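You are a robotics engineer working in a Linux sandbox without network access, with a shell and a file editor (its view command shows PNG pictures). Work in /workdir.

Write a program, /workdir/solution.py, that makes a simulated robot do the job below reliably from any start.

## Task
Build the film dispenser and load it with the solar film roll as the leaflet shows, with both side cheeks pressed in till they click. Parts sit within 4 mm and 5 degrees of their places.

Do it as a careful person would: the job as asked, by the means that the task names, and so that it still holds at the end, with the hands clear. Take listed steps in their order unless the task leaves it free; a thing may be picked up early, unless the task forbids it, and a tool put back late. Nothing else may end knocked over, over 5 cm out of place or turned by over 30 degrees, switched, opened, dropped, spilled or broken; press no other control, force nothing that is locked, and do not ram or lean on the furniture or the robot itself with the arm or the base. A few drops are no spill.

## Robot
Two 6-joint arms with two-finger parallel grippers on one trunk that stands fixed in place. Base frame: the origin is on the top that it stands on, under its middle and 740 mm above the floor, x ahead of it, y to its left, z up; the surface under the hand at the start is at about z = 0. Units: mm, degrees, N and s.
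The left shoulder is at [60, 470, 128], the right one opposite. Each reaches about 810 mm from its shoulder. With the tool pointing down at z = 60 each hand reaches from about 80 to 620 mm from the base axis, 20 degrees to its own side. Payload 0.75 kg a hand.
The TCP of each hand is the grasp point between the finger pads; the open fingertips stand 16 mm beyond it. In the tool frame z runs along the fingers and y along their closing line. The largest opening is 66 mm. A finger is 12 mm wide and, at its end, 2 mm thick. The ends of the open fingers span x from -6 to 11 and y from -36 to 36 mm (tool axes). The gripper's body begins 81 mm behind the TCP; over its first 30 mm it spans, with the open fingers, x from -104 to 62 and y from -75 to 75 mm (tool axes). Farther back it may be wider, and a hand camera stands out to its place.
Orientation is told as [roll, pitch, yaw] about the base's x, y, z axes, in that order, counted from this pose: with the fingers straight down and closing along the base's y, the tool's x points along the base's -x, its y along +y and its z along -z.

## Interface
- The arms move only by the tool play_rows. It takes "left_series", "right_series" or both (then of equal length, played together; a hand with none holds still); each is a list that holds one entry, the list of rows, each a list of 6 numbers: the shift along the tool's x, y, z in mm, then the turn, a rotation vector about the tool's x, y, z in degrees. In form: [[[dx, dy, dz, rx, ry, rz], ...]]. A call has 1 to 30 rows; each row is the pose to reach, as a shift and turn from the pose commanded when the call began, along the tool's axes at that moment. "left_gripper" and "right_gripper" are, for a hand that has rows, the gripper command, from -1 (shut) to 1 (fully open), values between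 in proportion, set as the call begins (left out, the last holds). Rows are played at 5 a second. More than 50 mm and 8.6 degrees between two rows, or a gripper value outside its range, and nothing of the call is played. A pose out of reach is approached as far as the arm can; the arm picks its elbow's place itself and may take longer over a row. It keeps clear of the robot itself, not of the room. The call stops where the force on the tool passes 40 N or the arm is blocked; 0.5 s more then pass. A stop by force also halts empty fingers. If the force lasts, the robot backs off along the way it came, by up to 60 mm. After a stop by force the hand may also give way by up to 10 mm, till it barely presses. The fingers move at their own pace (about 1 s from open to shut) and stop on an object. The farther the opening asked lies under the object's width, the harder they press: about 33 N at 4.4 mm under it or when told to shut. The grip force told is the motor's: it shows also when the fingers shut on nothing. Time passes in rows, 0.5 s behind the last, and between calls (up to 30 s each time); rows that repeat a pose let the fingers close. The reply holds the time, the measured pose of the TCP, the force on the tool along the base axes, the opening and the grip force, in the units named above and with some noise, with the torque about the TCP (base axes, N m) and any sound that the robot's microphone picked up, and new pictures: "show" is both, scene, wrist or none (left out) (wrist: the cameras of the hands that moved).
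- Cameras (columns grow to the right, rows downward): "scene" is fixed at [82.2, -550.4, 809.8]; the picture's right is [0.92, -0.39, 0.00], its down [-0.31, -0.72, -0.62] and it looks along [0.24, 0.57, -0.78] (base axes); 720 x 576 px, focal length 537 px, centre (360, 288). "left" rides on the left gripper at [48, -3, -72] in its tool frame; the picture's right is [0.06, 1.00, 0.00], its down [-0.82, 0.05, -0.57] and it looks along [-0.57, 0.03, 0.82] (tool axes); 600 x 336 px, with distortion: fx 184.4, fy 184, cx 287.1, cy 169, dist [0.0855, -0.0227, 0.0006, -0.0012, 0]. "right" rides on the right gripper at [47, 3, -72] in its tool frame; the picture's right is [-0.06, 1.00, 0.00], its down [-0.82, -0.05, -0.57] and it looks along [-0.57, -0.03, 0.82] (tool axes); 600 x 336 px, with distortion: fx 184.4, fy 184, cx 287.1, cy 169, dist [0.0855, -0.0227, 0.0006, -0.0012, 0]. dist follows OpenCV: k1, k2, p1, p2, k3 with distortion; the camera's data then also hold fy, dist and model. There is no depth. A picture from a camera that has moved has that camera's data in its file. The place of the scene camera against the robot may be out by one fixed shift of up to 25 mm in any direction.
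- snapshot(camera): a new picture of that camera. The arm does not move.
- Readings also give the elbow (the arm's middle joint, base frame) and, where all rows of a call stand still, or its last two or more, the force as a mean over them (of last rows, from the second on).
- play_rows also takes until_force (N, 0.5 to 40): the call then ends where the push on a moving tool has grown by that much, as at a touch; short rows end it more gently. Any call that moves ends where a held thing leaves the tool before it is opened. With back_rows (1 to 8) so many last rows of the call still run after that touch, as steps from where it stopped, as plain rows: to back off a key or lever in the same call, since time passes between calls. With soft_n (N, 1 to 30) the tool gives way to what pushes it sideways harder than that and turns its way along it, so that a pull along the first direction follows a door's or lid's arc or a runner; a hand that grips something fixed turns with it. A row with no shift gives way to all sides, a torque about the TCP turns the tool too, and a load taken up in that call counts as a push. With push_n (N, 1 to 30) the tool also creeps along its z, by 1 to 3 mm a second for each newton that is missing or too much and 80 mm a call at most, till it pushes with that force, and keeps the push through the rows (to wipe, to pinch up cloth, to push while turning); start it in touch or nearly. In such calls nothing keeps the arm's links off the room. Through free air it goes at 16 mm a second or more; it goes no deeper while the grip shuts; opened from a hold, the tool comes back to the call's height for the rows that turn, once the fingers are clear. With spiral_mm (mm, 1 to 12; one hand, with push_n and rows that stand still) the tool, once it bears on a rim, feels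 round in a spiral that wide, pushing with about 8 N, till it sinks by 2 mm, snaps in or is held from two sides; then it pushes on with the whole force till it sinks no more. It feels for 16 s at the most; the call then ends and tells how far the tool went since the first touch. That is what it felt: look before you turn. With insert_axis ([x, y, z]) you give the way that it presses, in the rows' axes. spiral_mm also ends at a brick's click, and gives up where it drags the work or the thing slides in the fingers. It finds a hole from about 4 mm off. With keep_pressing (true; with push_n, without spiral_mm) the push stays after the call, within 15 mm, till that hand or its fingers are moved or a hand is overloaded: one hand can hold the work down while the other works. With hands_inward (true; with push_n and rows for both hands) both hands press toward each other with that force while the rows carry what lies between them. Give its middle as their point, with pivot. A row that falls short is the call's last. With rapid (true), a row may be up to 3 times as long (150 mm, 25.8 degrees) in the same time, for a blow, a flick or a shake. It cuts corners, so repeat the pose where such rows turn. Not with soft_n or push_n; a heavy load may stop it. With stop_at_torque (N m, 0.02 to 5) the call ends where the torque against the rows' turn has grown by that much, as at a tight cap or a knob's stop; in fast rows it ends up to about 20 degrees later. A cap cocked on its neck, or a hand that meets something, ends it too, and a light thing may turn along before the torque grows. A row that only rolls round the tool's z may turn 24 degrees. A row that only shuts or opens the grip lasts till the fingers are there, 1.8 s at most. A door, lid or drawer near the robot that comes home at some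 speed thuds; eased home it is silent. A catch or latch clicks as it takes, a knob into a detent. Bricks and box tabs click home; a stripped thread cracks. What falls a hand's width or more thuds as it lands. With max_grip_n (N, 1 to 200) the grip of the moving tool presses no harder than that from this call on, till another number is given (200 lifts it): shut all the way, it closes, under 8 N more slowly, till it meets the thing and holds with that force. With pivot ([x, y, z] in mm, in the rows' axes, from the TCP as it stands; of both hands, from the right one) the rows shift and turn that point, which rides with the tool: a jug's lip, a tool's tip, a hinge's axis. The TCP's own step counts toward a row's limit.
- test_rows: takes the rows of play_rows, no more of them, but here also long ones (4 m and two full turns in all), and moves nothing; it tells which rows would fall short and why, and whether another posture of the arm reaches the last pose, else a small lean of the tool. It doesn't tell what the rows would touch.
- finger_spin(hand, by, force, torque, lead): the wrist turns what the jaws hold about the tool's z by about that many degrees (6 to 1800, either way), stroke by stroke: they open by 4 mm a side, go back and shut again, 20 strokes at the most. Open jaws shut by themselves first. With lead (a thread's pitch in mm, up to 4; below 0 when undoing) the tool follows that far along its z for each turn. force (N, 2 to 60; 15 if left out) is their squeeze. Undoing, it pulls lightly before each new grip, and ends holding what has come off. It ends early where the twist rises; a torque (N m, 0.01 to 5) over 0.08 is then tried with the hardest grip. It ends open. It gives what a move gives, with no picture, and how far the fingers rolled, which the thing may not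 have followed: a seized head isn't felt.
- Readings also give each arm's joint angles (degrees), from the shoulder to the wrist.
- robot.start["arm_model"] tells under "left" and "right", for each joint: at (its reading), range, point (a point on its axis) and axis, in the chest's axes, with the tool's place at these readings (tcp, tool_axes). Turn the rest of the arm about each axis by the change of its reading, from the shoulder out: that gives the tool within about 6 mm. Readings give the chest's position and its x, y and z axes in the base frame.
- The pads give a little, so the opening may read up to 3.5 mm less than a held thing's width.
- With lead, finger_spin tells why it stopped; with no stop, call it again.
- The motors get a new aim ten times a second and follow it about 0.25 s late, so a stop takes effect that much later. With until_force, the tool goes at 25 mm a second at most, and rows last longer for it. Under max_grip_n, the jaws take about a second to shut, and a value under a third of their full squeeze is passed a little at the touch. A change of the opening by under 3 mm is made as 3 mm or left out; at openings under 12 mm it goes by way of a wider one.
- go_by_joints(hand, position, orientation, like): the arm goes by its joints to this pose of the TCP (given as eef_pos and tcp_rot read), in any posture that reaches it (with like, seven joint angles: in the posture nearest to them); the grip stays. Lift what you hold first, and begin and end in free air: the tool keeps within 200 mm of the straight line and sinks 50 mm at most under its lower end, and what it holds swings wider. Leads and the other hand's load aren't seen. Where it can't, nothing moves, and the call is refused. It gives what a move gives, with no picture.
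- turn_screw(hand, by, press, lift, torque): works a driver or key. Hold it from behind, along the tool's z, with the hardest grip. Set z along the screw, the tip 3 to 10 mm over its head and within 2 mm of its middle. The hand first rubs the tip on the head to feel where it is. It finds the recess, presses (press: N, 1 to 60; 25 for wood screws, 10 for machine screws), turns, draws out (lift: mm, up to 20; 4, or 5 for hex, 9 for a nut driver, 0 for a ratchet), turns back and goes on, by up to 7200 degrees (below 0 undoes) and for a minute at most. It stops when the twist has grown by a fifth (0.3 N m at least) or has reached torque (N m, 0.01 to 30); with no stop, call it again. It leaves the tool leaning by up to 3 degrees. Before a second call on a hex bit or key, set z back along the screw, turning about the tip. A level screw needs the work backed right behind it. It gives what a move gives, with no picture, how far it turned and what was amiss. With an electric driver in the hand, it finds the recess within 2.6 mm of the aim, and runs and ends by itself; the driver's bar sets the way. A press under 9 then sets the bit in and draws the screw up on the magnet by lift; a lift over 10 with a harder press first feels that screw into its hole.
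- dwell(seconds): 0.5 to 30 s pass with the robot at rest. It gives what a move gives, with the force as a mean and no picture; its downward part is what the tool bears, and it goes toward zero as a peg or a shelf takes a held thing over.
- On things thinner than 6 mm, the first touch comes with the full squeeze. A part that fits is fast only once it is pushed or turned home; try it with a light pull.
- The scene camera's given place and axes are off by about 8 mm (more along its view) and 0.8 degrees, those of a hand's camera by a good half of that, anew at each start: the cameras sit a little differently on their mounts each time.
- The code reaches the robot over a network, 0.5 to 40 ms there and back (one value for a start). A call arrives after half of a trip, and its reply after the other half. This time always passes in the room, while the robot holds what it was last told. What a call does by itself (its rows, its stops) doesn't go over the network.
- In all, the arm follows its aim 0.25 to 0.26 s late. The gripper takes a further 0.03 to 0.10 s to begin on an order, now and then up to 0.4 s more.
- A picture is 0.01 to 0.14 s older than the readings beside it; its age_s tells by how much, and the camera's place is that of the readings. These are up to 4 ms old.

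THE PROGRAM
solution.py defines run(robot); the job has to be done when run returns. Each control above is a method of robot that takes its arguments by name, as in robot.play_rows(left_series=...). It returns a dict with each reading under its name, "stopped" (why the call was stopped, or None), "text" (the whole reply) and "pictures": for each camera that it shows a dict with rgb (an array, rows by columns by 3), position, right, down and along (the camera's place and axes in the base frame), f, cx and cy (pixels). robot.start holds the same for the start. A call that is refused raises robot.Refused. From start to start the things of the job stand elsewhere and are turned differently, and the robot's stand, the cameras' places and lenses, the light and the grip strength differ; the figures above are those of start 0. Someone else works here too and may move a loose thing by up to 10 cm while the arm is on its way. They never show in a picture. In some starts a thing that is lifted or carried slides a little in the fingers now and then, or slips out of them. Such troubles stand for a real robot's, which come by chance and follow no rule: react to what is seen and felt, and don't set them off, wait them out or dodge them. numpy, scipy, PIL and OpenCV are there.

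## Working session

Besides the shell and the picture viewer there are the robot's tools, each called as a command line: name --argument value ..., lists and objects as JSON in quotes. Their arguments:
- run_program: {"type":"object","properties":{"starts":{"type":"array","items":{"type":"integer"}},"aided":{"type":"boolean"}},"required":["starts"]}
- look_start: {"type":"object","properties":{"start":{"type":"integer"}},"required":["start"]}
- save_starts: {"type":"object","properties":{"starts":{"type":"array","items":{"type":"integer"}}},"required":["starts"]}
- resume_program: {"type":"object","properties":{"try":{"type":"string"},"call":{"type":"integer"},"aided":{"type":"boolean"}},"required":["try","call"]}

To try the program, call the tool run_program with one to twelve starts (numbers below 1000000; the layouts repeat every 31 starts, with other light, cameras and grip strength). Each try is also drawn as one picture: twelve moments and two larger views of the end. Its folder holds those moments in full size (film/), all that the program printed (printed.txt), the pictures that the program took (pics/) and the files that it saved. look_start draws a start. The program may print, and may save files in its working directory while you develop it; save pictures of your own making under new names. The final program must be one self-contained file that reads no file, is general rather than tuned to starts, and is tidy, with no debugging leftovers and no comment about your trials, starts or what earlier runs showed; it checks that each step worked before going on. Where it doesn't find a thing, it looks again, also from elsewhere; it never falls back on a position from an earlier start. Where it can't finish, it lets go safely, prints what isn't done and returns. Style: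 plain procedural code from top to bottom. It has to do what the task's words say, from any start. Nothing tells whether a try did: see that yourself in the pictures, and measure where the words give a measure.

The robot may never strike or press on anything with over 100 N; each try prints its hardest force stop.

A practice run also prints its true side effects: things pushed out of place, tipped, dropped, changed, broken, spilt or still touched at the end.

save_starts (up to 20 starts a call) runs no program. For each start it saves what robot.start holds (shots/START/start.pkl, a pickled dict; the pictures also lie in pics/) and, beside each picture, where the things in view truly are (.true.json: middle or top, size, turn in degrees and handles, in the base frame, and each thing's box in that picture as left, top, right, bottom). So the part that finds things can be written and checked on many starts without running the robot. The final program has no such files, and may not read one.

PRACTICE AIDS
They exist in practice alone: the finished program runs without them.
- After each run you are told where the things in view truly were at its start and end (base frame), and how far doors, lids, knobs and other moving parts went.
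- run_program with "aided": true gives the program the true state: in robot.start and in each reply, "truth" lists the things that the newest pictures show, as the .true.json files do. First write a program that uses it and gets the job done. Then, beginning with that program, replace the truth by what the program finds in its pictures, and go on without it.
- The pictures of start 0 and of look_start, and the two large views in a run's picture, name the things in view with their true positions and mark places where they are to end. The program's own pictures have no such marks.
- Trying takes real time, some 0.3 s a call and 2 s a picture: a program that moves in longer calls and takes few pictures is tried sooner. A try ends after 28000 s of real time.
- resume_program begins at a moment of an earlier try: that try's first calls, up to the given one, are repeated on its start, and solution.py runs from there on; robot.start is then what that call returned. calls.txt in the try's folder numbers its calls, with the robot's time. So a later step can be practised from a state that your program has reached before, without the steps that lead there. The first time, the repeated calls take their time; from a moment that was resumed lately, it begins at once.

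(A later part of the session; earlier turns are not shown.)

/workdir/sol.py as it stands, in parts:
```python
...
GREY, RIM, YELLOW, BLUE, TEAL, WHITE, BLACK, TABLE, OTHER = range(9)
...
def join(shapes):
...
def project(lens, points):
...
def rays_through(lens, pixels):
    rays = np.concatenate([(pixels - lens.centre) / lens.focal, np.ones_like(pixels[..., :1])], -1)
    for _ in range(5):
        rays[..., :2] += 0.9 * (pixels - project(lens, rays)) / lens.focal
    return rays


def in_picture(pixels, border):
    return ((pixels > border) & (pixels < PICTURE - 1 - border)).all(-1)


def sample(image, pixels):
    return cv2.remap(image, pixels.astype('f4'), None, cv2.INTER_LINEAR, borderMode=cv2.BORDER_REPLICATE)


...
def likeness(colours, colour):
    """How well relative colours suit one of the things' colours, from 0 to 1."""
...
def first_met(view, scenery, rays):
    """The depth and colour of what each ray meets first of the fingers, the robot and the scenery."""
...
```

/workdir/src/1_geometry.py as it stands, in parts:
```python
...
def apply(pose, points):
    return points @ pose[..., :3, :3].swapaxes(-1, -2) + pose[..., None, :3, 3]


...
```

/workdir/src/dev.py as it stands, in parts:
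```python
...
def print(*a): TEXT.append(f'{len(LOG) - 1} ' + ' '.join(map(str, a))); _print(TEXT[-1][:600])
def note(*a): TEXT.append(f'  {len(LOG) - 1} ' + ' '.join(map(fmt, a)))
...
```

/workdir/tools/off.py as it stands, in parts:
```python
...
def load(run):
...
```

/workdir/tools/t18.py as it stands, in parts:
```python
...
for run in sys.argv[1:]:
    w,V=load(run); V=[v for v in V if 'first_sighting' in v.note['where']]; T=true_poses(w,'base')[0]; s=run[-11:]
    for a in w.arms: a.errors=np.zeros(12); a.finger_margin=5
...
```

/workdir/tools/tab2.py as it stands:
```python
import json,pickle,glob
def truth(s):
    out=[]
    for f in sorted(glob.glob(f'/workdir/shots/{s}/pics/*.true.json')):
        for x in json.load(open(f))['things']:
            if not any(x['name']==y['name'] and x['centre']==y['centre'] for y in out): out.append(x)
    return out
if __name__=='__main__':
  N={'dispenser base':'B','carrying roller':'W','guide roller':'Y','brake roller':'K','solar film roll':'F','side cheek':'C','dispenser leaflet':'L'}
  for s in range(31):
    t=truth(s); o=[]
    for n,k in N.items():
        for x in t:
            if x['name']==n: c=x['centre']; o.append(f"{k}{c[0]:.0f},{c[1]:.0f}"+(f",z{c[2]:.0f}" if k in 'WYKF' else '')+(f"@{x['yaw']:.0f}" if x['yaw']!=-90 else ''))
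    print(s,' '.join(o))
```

```bash
cd /workdir/tools; cat > t19.py <<'E'
# colours of the stripe and the table in the survey's views
from off import *
for run in sys.argv[1:]:
    w,V=load(run); B=[v.note['poses'][0] for v in V if v.note and 'survey' not in v.note['where'] and 'first_sighting' not in v.note['where'] and v.note['poses'][0] is not None][0]
    P=apply(B,np.array([(x,y,9) for x in (-100,-80,-60,60,80,100) for y in (-86,-80)],float)); s=run[-11:]
    for a in w.arms:
      L=[]
      for v in V:
        if v.arm is not a or v.call>62: continue
        q=apply(inv(v.camera),P); px=project(v.lens,q); ok=(q[:,2]>40)&in_picture(px,3)&(first_met(v,[],rays_through(v.lens,px))[0]>q[:,2])
        if ok.sum()>5: L.append((np.median(sample(v.image,px[None,ok])[0],0),np.median(likeness(sample(v.colours,px[None,ok])[0],YELLOW))))
      L.sort(key=lambda x:x[1]); s+=f' {a.name[0]} '+' '.join(f'{x[1]:.1f}' for x in L)+f' {L[0][0].round()}'
    if ' 0.' in s.replace(' 0.9','').replace(' 0.8',''): print(s,flush=True)
E
R=$(ls ../runs | grep "^02" | while read r; do [ -f ../runs/$r/log.pkl ] && echo $r; done); echo $R | tr ' ' '\n' | xargs -P2 -n8 ./py t19.py
```

```text
020_start57 l 0.9 1.0 1.0 1.0 1.0 1.0 1.0 1.0 1.0 1.0 [192. 180. 114.] r 0.0 1.0 1.0 1.0 1.0 1.0 1.0 1.0 1.0 1.0 1.0 1.0 [36. 45. 76.]
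020_start43 l 1.0 1.0 1.0 1.0 1.0 1.0 1.0 1.0 1.0 1.0 [207. 190. 112.] r 0.7 1.0 1.0 1.0 1.0 1.0 1.0 1.0 1.0 1.0 [205. 192. 131.]
020_start46 l 0.6 1.0 1.0 1.0 1.0 1.0 1.0 1.0 1.0 1.0 [196. 175. 125.] r 1.0 1.0 1.0 1.0 1.0 1.0 1.0 1.0 1.0 1.0 1.0 [231. 208. 110.]
020_start60 l 1.0 1.0 1.0 1.0 1.0 1.0 1.0 1.0 [240. 234. 135.] r 0.7 1.0 1.0 1.0 1.0 1.0 1.0 1.0 1.0 [254. 255. 177.]
021_start61 l 0.9 1.0 1.0 1.0 1.0 1.0 1.0 1.0 1.0 1.0 [244. 241. 157.] r 0.5 0.7 0.8 0.8 1.0 1.0 1.0 1.0 1.0 1.0 [217. 224. 165.]
020_start54 l 0.9 0.9 0.9 1.0 1.0 1.0 1.0 1.0 1.0 [214. 211. 130.] r 0.0 0.0 0.0 0.2 0.7 0.8 1.0 [250. 243. 231.]
020_start55 l 0.9 0.9 1.0 1.0 1.0 1.0 1.0 1.0 1.0 [251. 249. 158.] r 0.7 0.9 0.9 0.9 1.0 1.0 1.0 1.0 1.0 1.0 1.0 [235. 235. 163.]
021_start64 l 0.7 1.0 1.0 1.0 1.0 1.0 1.0 1.0 1.0 1.0 [242. 241. 172.] r 0.7 0.8 1.0 1.0 1.0 1.0 1.0 1.0 1.0 1.0 1.0 1.0 [206. 194. 132.]
021_start68 l 1.0 1.0 1.0 1.0 1.0 1.0 1.0 1.0 1.0 1.0 [244. 234. 145.] r 0.5 0.7 0.8 0.9 1.0 1.0 1.0 1.0 1.0 1.0 1.0 [254. 254. 186.]
021_start69 l 0.8 1.0 1.0 1.0 1.0 1.0 1.0 1.0 1.0 1.0 [221. 213. 143.] r 0.6 0.8 0.9 0.9 1.0 1.0 1.0 1.0 1.0 1.0 1.0 [255. 254. 174.]
022_start77 l 0.4 0.5 1.0 1.0 1.0 1.0 1.0 1.0 1.0 [164. 143. 110.] r 1.0 1.0 1.0 1.0 1.0 1.0 1.0 1.0 1.0 1.0 1.0 1.0 [253. 251. 131.]
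022_start79 l 0.8 0.9 1.0 1.0 1.0 1.0 1.0 1.0 1.0 1.0 1.0 [243. 242. 163.] r 0.5 0.6 0.9 0.9 1.0 1.0 1.0 1.0 1.0 1.0 [251. 249. 180.]
022_start80 l 0.1 0.2 0.4 0.5 0.9 0.9 1.0 1.0 1.0 1.0 1.0 [250. 244. 190.] r 0.0 0.1 0.1 0.2 0.9 0.9 1.0 1.0 1.0 1.0 [238. 234. 193.]
021_start71 l 0.7 0.7 1.0 1.0 1.0 1.0 1.0 1.0 1.0 [204. 184. 108.] r 0.8 1.0 1.0 1.0 1.0 1.0 1.0 1.0 1.0 1.0 1.0 [246. 243. 166.]
021_start72 l 0.0 0.5 1.0 1.0 1.0 1.0 1.0 1.0 1.0 1.0 1.0 [59. 53. 46.] r 0.9 1.0 1.0 1.0 1.0 1.0 1.0 1.0 1.0 1.0 1.0 1.0 [244. 228. 133.]
numpy/linalg/_linalg.py:2828: RuntimeWarning: overflow encountered in multiply
  s = (x.conj() * x).real
/workdir/sol.py:122: RuntimeWarning: overflow encountered in cast
  rate = rays.astype('f4') @ shape.planes[:, :3].T.astype('f4')
/workdir/sol.py:122: RuntimeWarning: invalid value encountered in matmul
  rate = rays.astype('f4') @ shape.planes[:, :3].T.astype('f4')
/workdir/sol.py:403: RuntimeWarning: invalid value encountered in divide
  depth = np.minimum(fingers, np.where(hit, along - radii, np.inf).min(1) / norm(rays, axis=1))
```

```bash
cd /workdir; ls; wc -l src/*; cat src/6_survey.py
```

```text
build.sh
keep_014.py
pics
runs
shots
sol.py
solution.py
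src
start0
tools
view
   72 src/1_geometry.py
  141 src/2_shapes.py
   94 src/3_arm.py
  357 src/4_vision.py
  228 src/5_motion.py
  249 src/6_survey.py
  290 src/7_job.py
   84 src/9_run.py
   44 src/dev.py
   13 src/x_base.py
   19 src/x_drop.py
   23 src/x_probe.py
 1614 total
# ---------------------------------------------------------------- what is to be found

def rod_pattern(colour, radius, height):
    flank = (radius + 7, radius + 20)
    return Record(period=180, extent=(150, radius + 14), rest=shift(0, 0, height), layers=[
        (colour, height, [(1, (0, 116), (3 - radius, radius - 3)), (-0.4, (0, 116), flank),
                          (-0.4, (0, 116), (-flank[1], -flank[0])), (-0.2, (126, 156), (-radius, radius))])])


BASE_PATTERN = Record(period=360, extent=(80, 60), rest=np.eye(4), layers=[
    (YELLOW, PLATE_TOP, [(0.5, (0, 108), (-89, -77)), (-0.3, (0, 108), (-66, -40)), (-0.2, (116, 146), (-89, -77))]),
    (GREY, PLATE_TOP, [(0.5, (0, 112), (-68, 86)), (-0.3, (0, 150), (99, 114)), (-0.2, (158, 173), (-90, 90))])])
LEAFLET_PATTERN = Record(period=360, extent=(150, 80), rest=np.eye(4), layers=[
    (WHITE, 0, [(0.4, (0, 205), (-92, -72)), (-0.4, (0, 205), (-122, -102))]),
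    (WHITE, 90, [(0.6, (0, 205), (-60, -34)), (-0.6, (218, 260), (-60, -34))])])
STANDING_CHEEK_PATTERN = Record(period=180, extent=(90, 30), rest=turn(Z, 90) @ shift(0, 0, 9 + CHEEK_FOOT), layers=[
    (BLUE, 33, [(0.6, (0, 72), (-4, 4)), (-0.2, (0, 72), (14, 32)), (-0.2, (0, 72), (-32, -14)),
                (-0.2, (84, 110), (-6, 6))]),
    (BLUE, 85, [(0.4, (0, 12), (-4, 4)), (-0.4, (24, 70), (-6, 6))])])


def way_to_lie(shape, pattern, spread):
    return Record(shape=shape, pattern=pattern, spread=spread)


def fallen_cheek(tilt, level):
    """A cheek that leans over by an angle, with its foot at a level."""
    sine, cosine = np.sin(np.radians(tilt)), np.cos(np.radians(tilt))

    def between(low, high):
        return (low - CHEEK_FOOT) * sine - 4 * cosine, (high - CHEEK_FOOT) * sine + 4 * cosine

    foot = [(0.6, (0, 72), between(2, 32)), (-0.3, (84, 104), between(0, 50)),
            (-0.3, (0, 72), (-CHEEK_FOOT * sine - 32, -CHEEK_FOOT * sine - 14))]
    tower = [(0.4, (0, 12), between(45, 115)), (-0.4, (24, 72), between(62, 120))]
    pattern = Record(period=360, extent=(40, 40), layers=[(BLUE, level + 3 + 20 * cosine, foot),
                                                          (BLUE, level + 3 + 85 * cosine, tower)],
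                     rest=shift(0, 0, level + CHEEK_FOOT * cosine) @ turn(Z, -90) @ turn(Y, -tilt))
    return way_to_lie(CHEEK, pattern, (12, 8, 8, 5, 12, 8))


PIN_HEIGHT = PLATE_TOP + NOTCH_FLOOR + PIN_RADIUS
FILM_HEIGHT = PIN_HEIGHT + np.sqrt((FILM_RADIUS + ROLLER_RADIUS) ** 2 - INNER_NOTCH ** 2)
SPARE_NOTCHES = [shift(0, CHANNEL_Y + OUTER_NOTCH, PIN_HEIGHT)]
SPARE_SPOTS = ([shift(0, 0, PLATE_TOP + CHEEK_FOOT) @ turn(Z, yaw) for yaw in range(0, 180, 15)]
               + [shift(0, 0, PLATE_TOP + 5) @ turn(Z, yaw) @ turn(Y, 90) for yaw in range(0, 360, 30)])


def rod_kind(name, shape, radius, levels, **handling):
    lies = [way_to_lie(shape, rod_pattern(shape.colour[0], radius, level), (12, 8, 8, ROUND, 3, 3)) for level in levels]
    return Record(name=name, shape=shape, lies=lies, width=2 * radius, round=True,
                  spread_at_rest=(5, 8, 2, ROUND, 0.7, 2), spread_in_hand=(5, 1.5, 3, ROUND, 3, 1), **handling)


def roller_kind(name, colour, gates):
    return rod_kind(name, roller_shape(colour), ROLLER_RADIUS, (15, 45, 72), balls=ROLLER_BALLS, pinch=9,
                    lean=50, slides=(0, -20, 20, -40, 40), gates=gates, play=(1.6, 1.5, 0.6, 0.8),
                    spares=SPARE_NOTCHES, detour=30)


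# pinch: how far short of the part's origin the TCP stays; lean: how far the hand may lean over it;
# slides: how far off its middle it may be held; gates: the heights over its seat at which it is lined up;
# play: how exactly, in x, y, yaw and tilt; spares: where on the base it may be set down for a new grip;
# detour: what that costs a plan
SIDE_CHEEK = Record(name='side cheek', shape=CHEEK, width=27, round=False, spread_at_rest=(8, 8, 2, 0.7, 0.7, 2),
                    lies=[way_to_lie(CHEEK_IN_STAND, STANDING_CHEEK_PATTERN, (8, 8, 3, 1, 2, 3)),
                          *map(fallen_cheek, (90, 90, 70, 48, 25, 90), (8, 25, 15, 18, 18, 50))],
                    spread_in_hand=(3, 1.5, 3, 1.5, 3, 2), balls=CHEEK_BALLS, pinch=8, lean=60, slides=(0,),
                    gates=(45, 20), play=(1.2, 1.5, 0.8, 1), spares=SPARE_SPOTS, detour=300)
CARRYING_ROLLER = roller_kind('carrying roller', WHITE, (108, 28))
GUIDE_ROLLER = roller_kind('guide roller', YELLOW, (104, 28))
BRAKE_ROLLER = roller_kind('brake roller', BLACK, (55, 29))
FILM = rod_kind('film roll', FILM_ROLL, FILM_RADIUS, (31, 75), balls=FILM_BALLS, pinch=2, lean=30, slides=(0,),
                gates=(105, 91), play=(1.6, 3, 1.5, 1), spares=[], detour=0)
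DISPENSER = Record(name='base', lies=[way_to_lie(None, BASE_PATTERN, (8, 8, 2, 0.3, 0.3, 3))])
STAND_UP_LEAFLET = Record(name='leaflet', lies=[way_to_lie(LEAFLET, LEAFLET_PATTERN, (20, 20, 1, 0.3, 0.3, 5))])
BASE_SPREAD = (3, 3, 2, 0.3, 0.3, 0.8)

STEPS = [(SIDE_CHEEK, [shift(side * CHANNEL_X, CHANNEL_Y, PLATE_TOP + CHEEK_FOOT) for side in (-1, 1)]),
         (CARRYING_ROLLER, [shift(0, CHANNEL_Y + side * INNER_NOTCH, PIN_HEIGHT) for side in (-1, 1)]),
         (GUIDE_ROLLER, [shift(0, CHANNEL_Y - OUTER_NOTCH, PIN_HEIGHT)]),
         (FILM, [shift(0, CHANNEL_Y, FILM_HEIGHT)]),
         (BRAKE_ROLLER, [shift(0, CHANNEL_Y, FILM_HEIGHT + FILM_RADIUS + ROLLER_RADIUS)])]


def new_thing(kind, shape):
    """A thing has no pose while its place is unknown, and after it has become part of the base's shape."""
    return Record(kind=kind, shape=shape, pose=None, last_seen=None, seat=None, clicked=False, failed_plans=[])


def new_world(robot):
    arms = [Record(name=name, errors=np.zeros(12), load=None, claims=[], tint=None, finger_margin=5)
            for name in SHOULDERS]
    base, leaflet = new_thing(DISPENSER, without_long_rims(BASE)), new_thing(STAND_UP_LEAFLET, LEAFLET)
    parts = [new_thing(kind, kind.shape) for kind, seats in STEPS for _ in seats]
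    world = Record(robot=robot, arms=arms, base=base, leaflet=leaflet, parts=parts, things=[base, leaflet, *parts],
                   random=np.random.default_rng(0), floor=HIGH_FLOOR, heard='')
    read(world, robot.start)
    for arm in arms:
        arm.aim = at_rest(arm)
    return world


# ---------------------------------------------------------------- survey and calibration

ERROR_SPREAD = np.array([1, 1, 1.5, 2.5, 2.5, 2.5, 4, 4, 4, 0.5, 0.5, 0.5])
SWEEP = [(-15, 290, -85), (5, 350, 0), (50, 350, 0), (35, 330, -85), (70, 300, 85)]  # azimuth, radius, roll


def sweep(world, arm):
    """Pictures of the arm's side of the table, from above all that stands on it; a little different each time."""
    side, views = np.sign(-SHOULDERS[arm.name][Y]), []
    for azimuth, radius, roll in SWEEP + (arm.tint is not None) * world.random.uniform(-1, 1, (5, 3)) * (8, 10, 30):
        pose = (shift(*SHOULDERS[arm.name][:2], 0) @ turn(Z, side * azimuth) @ shift(radius, 0, 310)
                @ turn(Y, 180) @ turn(Z, side * roll))
        travel(world, arm, joints_for(arm, pose))
        views.append(look(world, arm))
    if arm.tint is None:
        arm.tint = table_tint([view.image for view in views])
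        for view in views:
            view.colours = relative_colours(view.image, arm.tint)
    return views


def sight_base(view, pose):
    """Notes where the base lies as this view alone sees it, unless the view has a better sighting."""
    for reaches in WIDE, (28, 20, 14, 10, 6, 4, 3):
        found, = fit([view], [guess(BASE, pose, (25, 25, 25, 5, 5, 6))], [], reaches, view)
        if found.share > 0.6 and found.count >= 60 and merit(found) > view.merit:
            view.merit, view.base = merit(found), inv(view.camera) @ found.pose
            view.weights = inv(np.linalg.cholesky(found.covariance + np.diag((0.7 * VIEW_SPREAD) ** 2)))


def calibrate(world, views):
    """Finds the errors of both arms, and the base's place, that explain the sightings of the base."""
    def misses(values):
        base, rows = shift(*values[24:26], 0) @ turn(Z, values[26]), [values[:24] / np.tile(ERROR_SPREAD, 2)]
        for arm, errors, own in zip(world.arms, values[:24].reshape(2, 12), sighted):
            if own:
                seen = (tool_pose(arm, [view.reading + errors[:6] for view in own]) @ step(errors[6:])
                        @ np.array([view.mount @ view.base for view in own]))
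                rows.append(np.array([view.weights for view in own]) @ unstep(inv(base) @ seen)[..., None])
        return np.concatenate([row.ravel() for row in rows])

    sighted = [[view for view in views if view.arm is arm and view.merit] for arm in world.arms]
    values = np.r_[world.arms[0].errors, world.arms[1].errors, world.base.pose[:2, 3], yaw_of(world.base.pose)]
    for scale in (40, 12, 3):  # false sightings lose their say by degrees
        values = least_squares(misses, values, loss='cauchy', f_scale=scale).x
    world.base.pose = shift(*values[24:26], 0) @ turn(Z, values[26])
    for arm, errors in zip(world.arms, values[:24].reshape(2, 12)):
        arm.errors, arm.q = errors, arm.reading + errors[:6]
    for view in views:
        set_camera(view, view.arm.errors)
    for view, misfit in zip(sighted[0] + sighted[1], norm(misses(values)[24:].reshape(-1, 6), axis=1)):
        view.agrees = misfit < 4.5
        view.misfit = misfit


def recalibrate(world, views):
    for view in views:
        if not view.agrees:
            sight_base(view, world.base.pose)
    calibrate(world, views)


def first_sighting(world, arm, views):
    """Finds the base for an arm that is not calibrated yet, so each view is searched by itself."""
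    for _ in range(3):
        own = sweep(world, arm)
        park(world, arm)
        views += own
        for view in own:
            for place in search([view], BASE_PATTERN, [], 2):
                sight_base(view, place)
        own.sort(key=lambda view: view.merit)
        for view in own[:-1]:
            view.merit = 0
        if own[-1].merit:
            return flat(own[-1].camera @ own[-1].base)
    raise Trouble('the base was not found')


def locate(world, thing, views, hints=()):
    """Searches the views for a thing: at the hinted poses, and in each way that it may lie."""
    others, finds = scenery(world, thing), []
    guesses = [guess(thing.shape, hint, thing.kind.lies[0].spread) for hint in hints]
    for lie in thing.kind.lies:
        guesses += [guess(lie.shape or thing.shape, place, lie.spread)
                    for place in search(views, lie.pattern, others, 2)]
        while guesses:
            found, = fit(views, [guesses.pop()], others)
            report('locate ' + thing.kind.name, found, True)
            if found.count > 110 and found.share > 0.6 and found.support > 0.35:
                finds.append(found)
        if any(found.share > 0.8 for found in finds):
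            break
    if finds:
        found = max(finds, key=merit)
        thing.pose, thing.shape = flat(found.pose) if thing is world.base else found.pose, found.shape
    return bool(finds)


def lose(thing):
    thing.last_seen, thing.pose = thing.pose, None


def find_again(world, thing, seat=None):
    """Looks round the place where a thing was last seen, then over the whole table."""
    arms, views = [arm for arm in world.arms if not arm.load], []
    hints = [] if seat is None else [world.base.pose @ seat]
    if thing.last_seen is not None:
        arm = min(arms, key=lambda arm: norm(thing.last_seen[:3, 3] - SHOULDERS[arm.name]))
        area = guess(BASE, flat(thing.last_seen), BASE_SPREAD)
        hints.append(thing.last_seen)
        while len(views) < 6 and not (len(views) > 2 and locate(world, thing, views, hints)):
            views.append(look_at(world, arm, [area], scenery(world, thing), views, 260))
        park(world, arm)
    for arm in arms:
        if thing.pose is None:
            views += sweep(world, arm)
            park(world, arm)
            locate(world, thing, views, hints)
    if thing.pose is None:
        thing.last_seen = None
        raise Trouble(f'the {thing.kind.name} was not found')


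def survey(world):
    views = []
    park(world, world.arms[1])
    for arm in world.arms:
        world.base.pose = first_sighting(world, arm, views)
        calibrate(world, views)
    recalibrate(world, views)
    if not locate(world, world.leaflet, views):
        with suppress(Trouble):
            find_again(world, world.leaflet)
    for arm in world.arms:
        close_ups = []
        while sum(view.agrees for view in close_ups) < 6 and len(close_ups) < 12:
            close_ups.append(look_at(world, arm, [guess(BASE, world.base.pose, BASE_SPREAD)], scenery(world, world.base),
                                     [view for view in views if view.merit], 230))
            views.append(close_ups[-1])
            recalibrate(world, views)
        park(world, arm)
        arm.finger_margin = 1.5
    note('calibration', np.array([view.misfit for view in views if view.merit]), unstep(world.base.pose))
    for part in world.parts:
        locate(world, part, views)
```

```bash
cd /workdir; cat tools/t17.py; cat tools/t18.py; cat build.sh; ls tries 2>/dev/null | tail -30
```

```text
# t17.py RUN.. : replays the survey's calibration offline
from off import *
for run in sys.argv[1:]:
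    w,V=load(run); t0=time.process_time(); old=[v.note['poses'][0] for v in V if v.note and 'survey' not in v.note['where'] and 'first_sighting' not in v.note['where'] and v.note['poses'][0] is not None][0]
    V=[v for v in V if 'survey' in v.note['where'] and 'find_again' not in v.note['where']]
    for a in w.arms: a.errors=np.zeros(12); a.finger_margin=5
    for v in V: set_camera(v,v.arm.errors)
    views=[]
    sol.park=lambda *a:None
    for a in w.arms:
        S=[v for v in V if v.arm is a and 'sweep' in v.note['where']]
        sol.sweep=lambda *x:[S.pop(0) for _ in range(5)]
        w.base.pose=first_sighting(w,a,views); calibrate(w,views)
    recalibrate(w,views)
    for v in V:
        if 'look_at' in v.note['where']: set_camera(v,v.arm.errors); views.append(v); recalibrate(w,views)
    T=true_poses(w,'base')[0]
    print(run,'old',(old-T)[:2,3].round(),'new',(w.base.pose-T)[:2,3].round(),' '.join(f'{v.misfit:.0f}' if v.merit else '-' for v in views),f'{time.process_time()-t0:.0f}s',flush=True)
# t18.py RUN.. : each sweep view's own sighting of the base against the truth
from off import *
for run in sys.argv[1:]:
    w,V=load(run); V=[v for v in V if 'first_sighting' in v.note['where']]; T=true_poses(w,'base')[0]; s=run[-11:]
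    for a in w.arms: a.errors=np.zeros(12); a.finger_margin=5
    for v in V:
        set_camera(v,v.arm.errors)
        for place in search([v],BASE_PATTERN,[],2): sight_base(v,place)
        if v.merit: e=unstep(inv(T)@v.camera@v.base); s+=f' | {v.merit:.0f} {norm(e[:3]):.0f},{norm(e[3:]):.0f}'+'!!'*int(norm(e[:3])>50 or norm(e[3:])>12)
        else: s+=' | -'
    print(s,flush=True)
#!/bin/sh
cd /workdir/src; cat [1-9]_*.py > ../sol.py
if [ "$1" = final ]; then cp ../sol.py ../solution.py; else cat ../sol.py dev.py $1 > ../solution.py; fi
cd ..; python3 -c "import solution"
```

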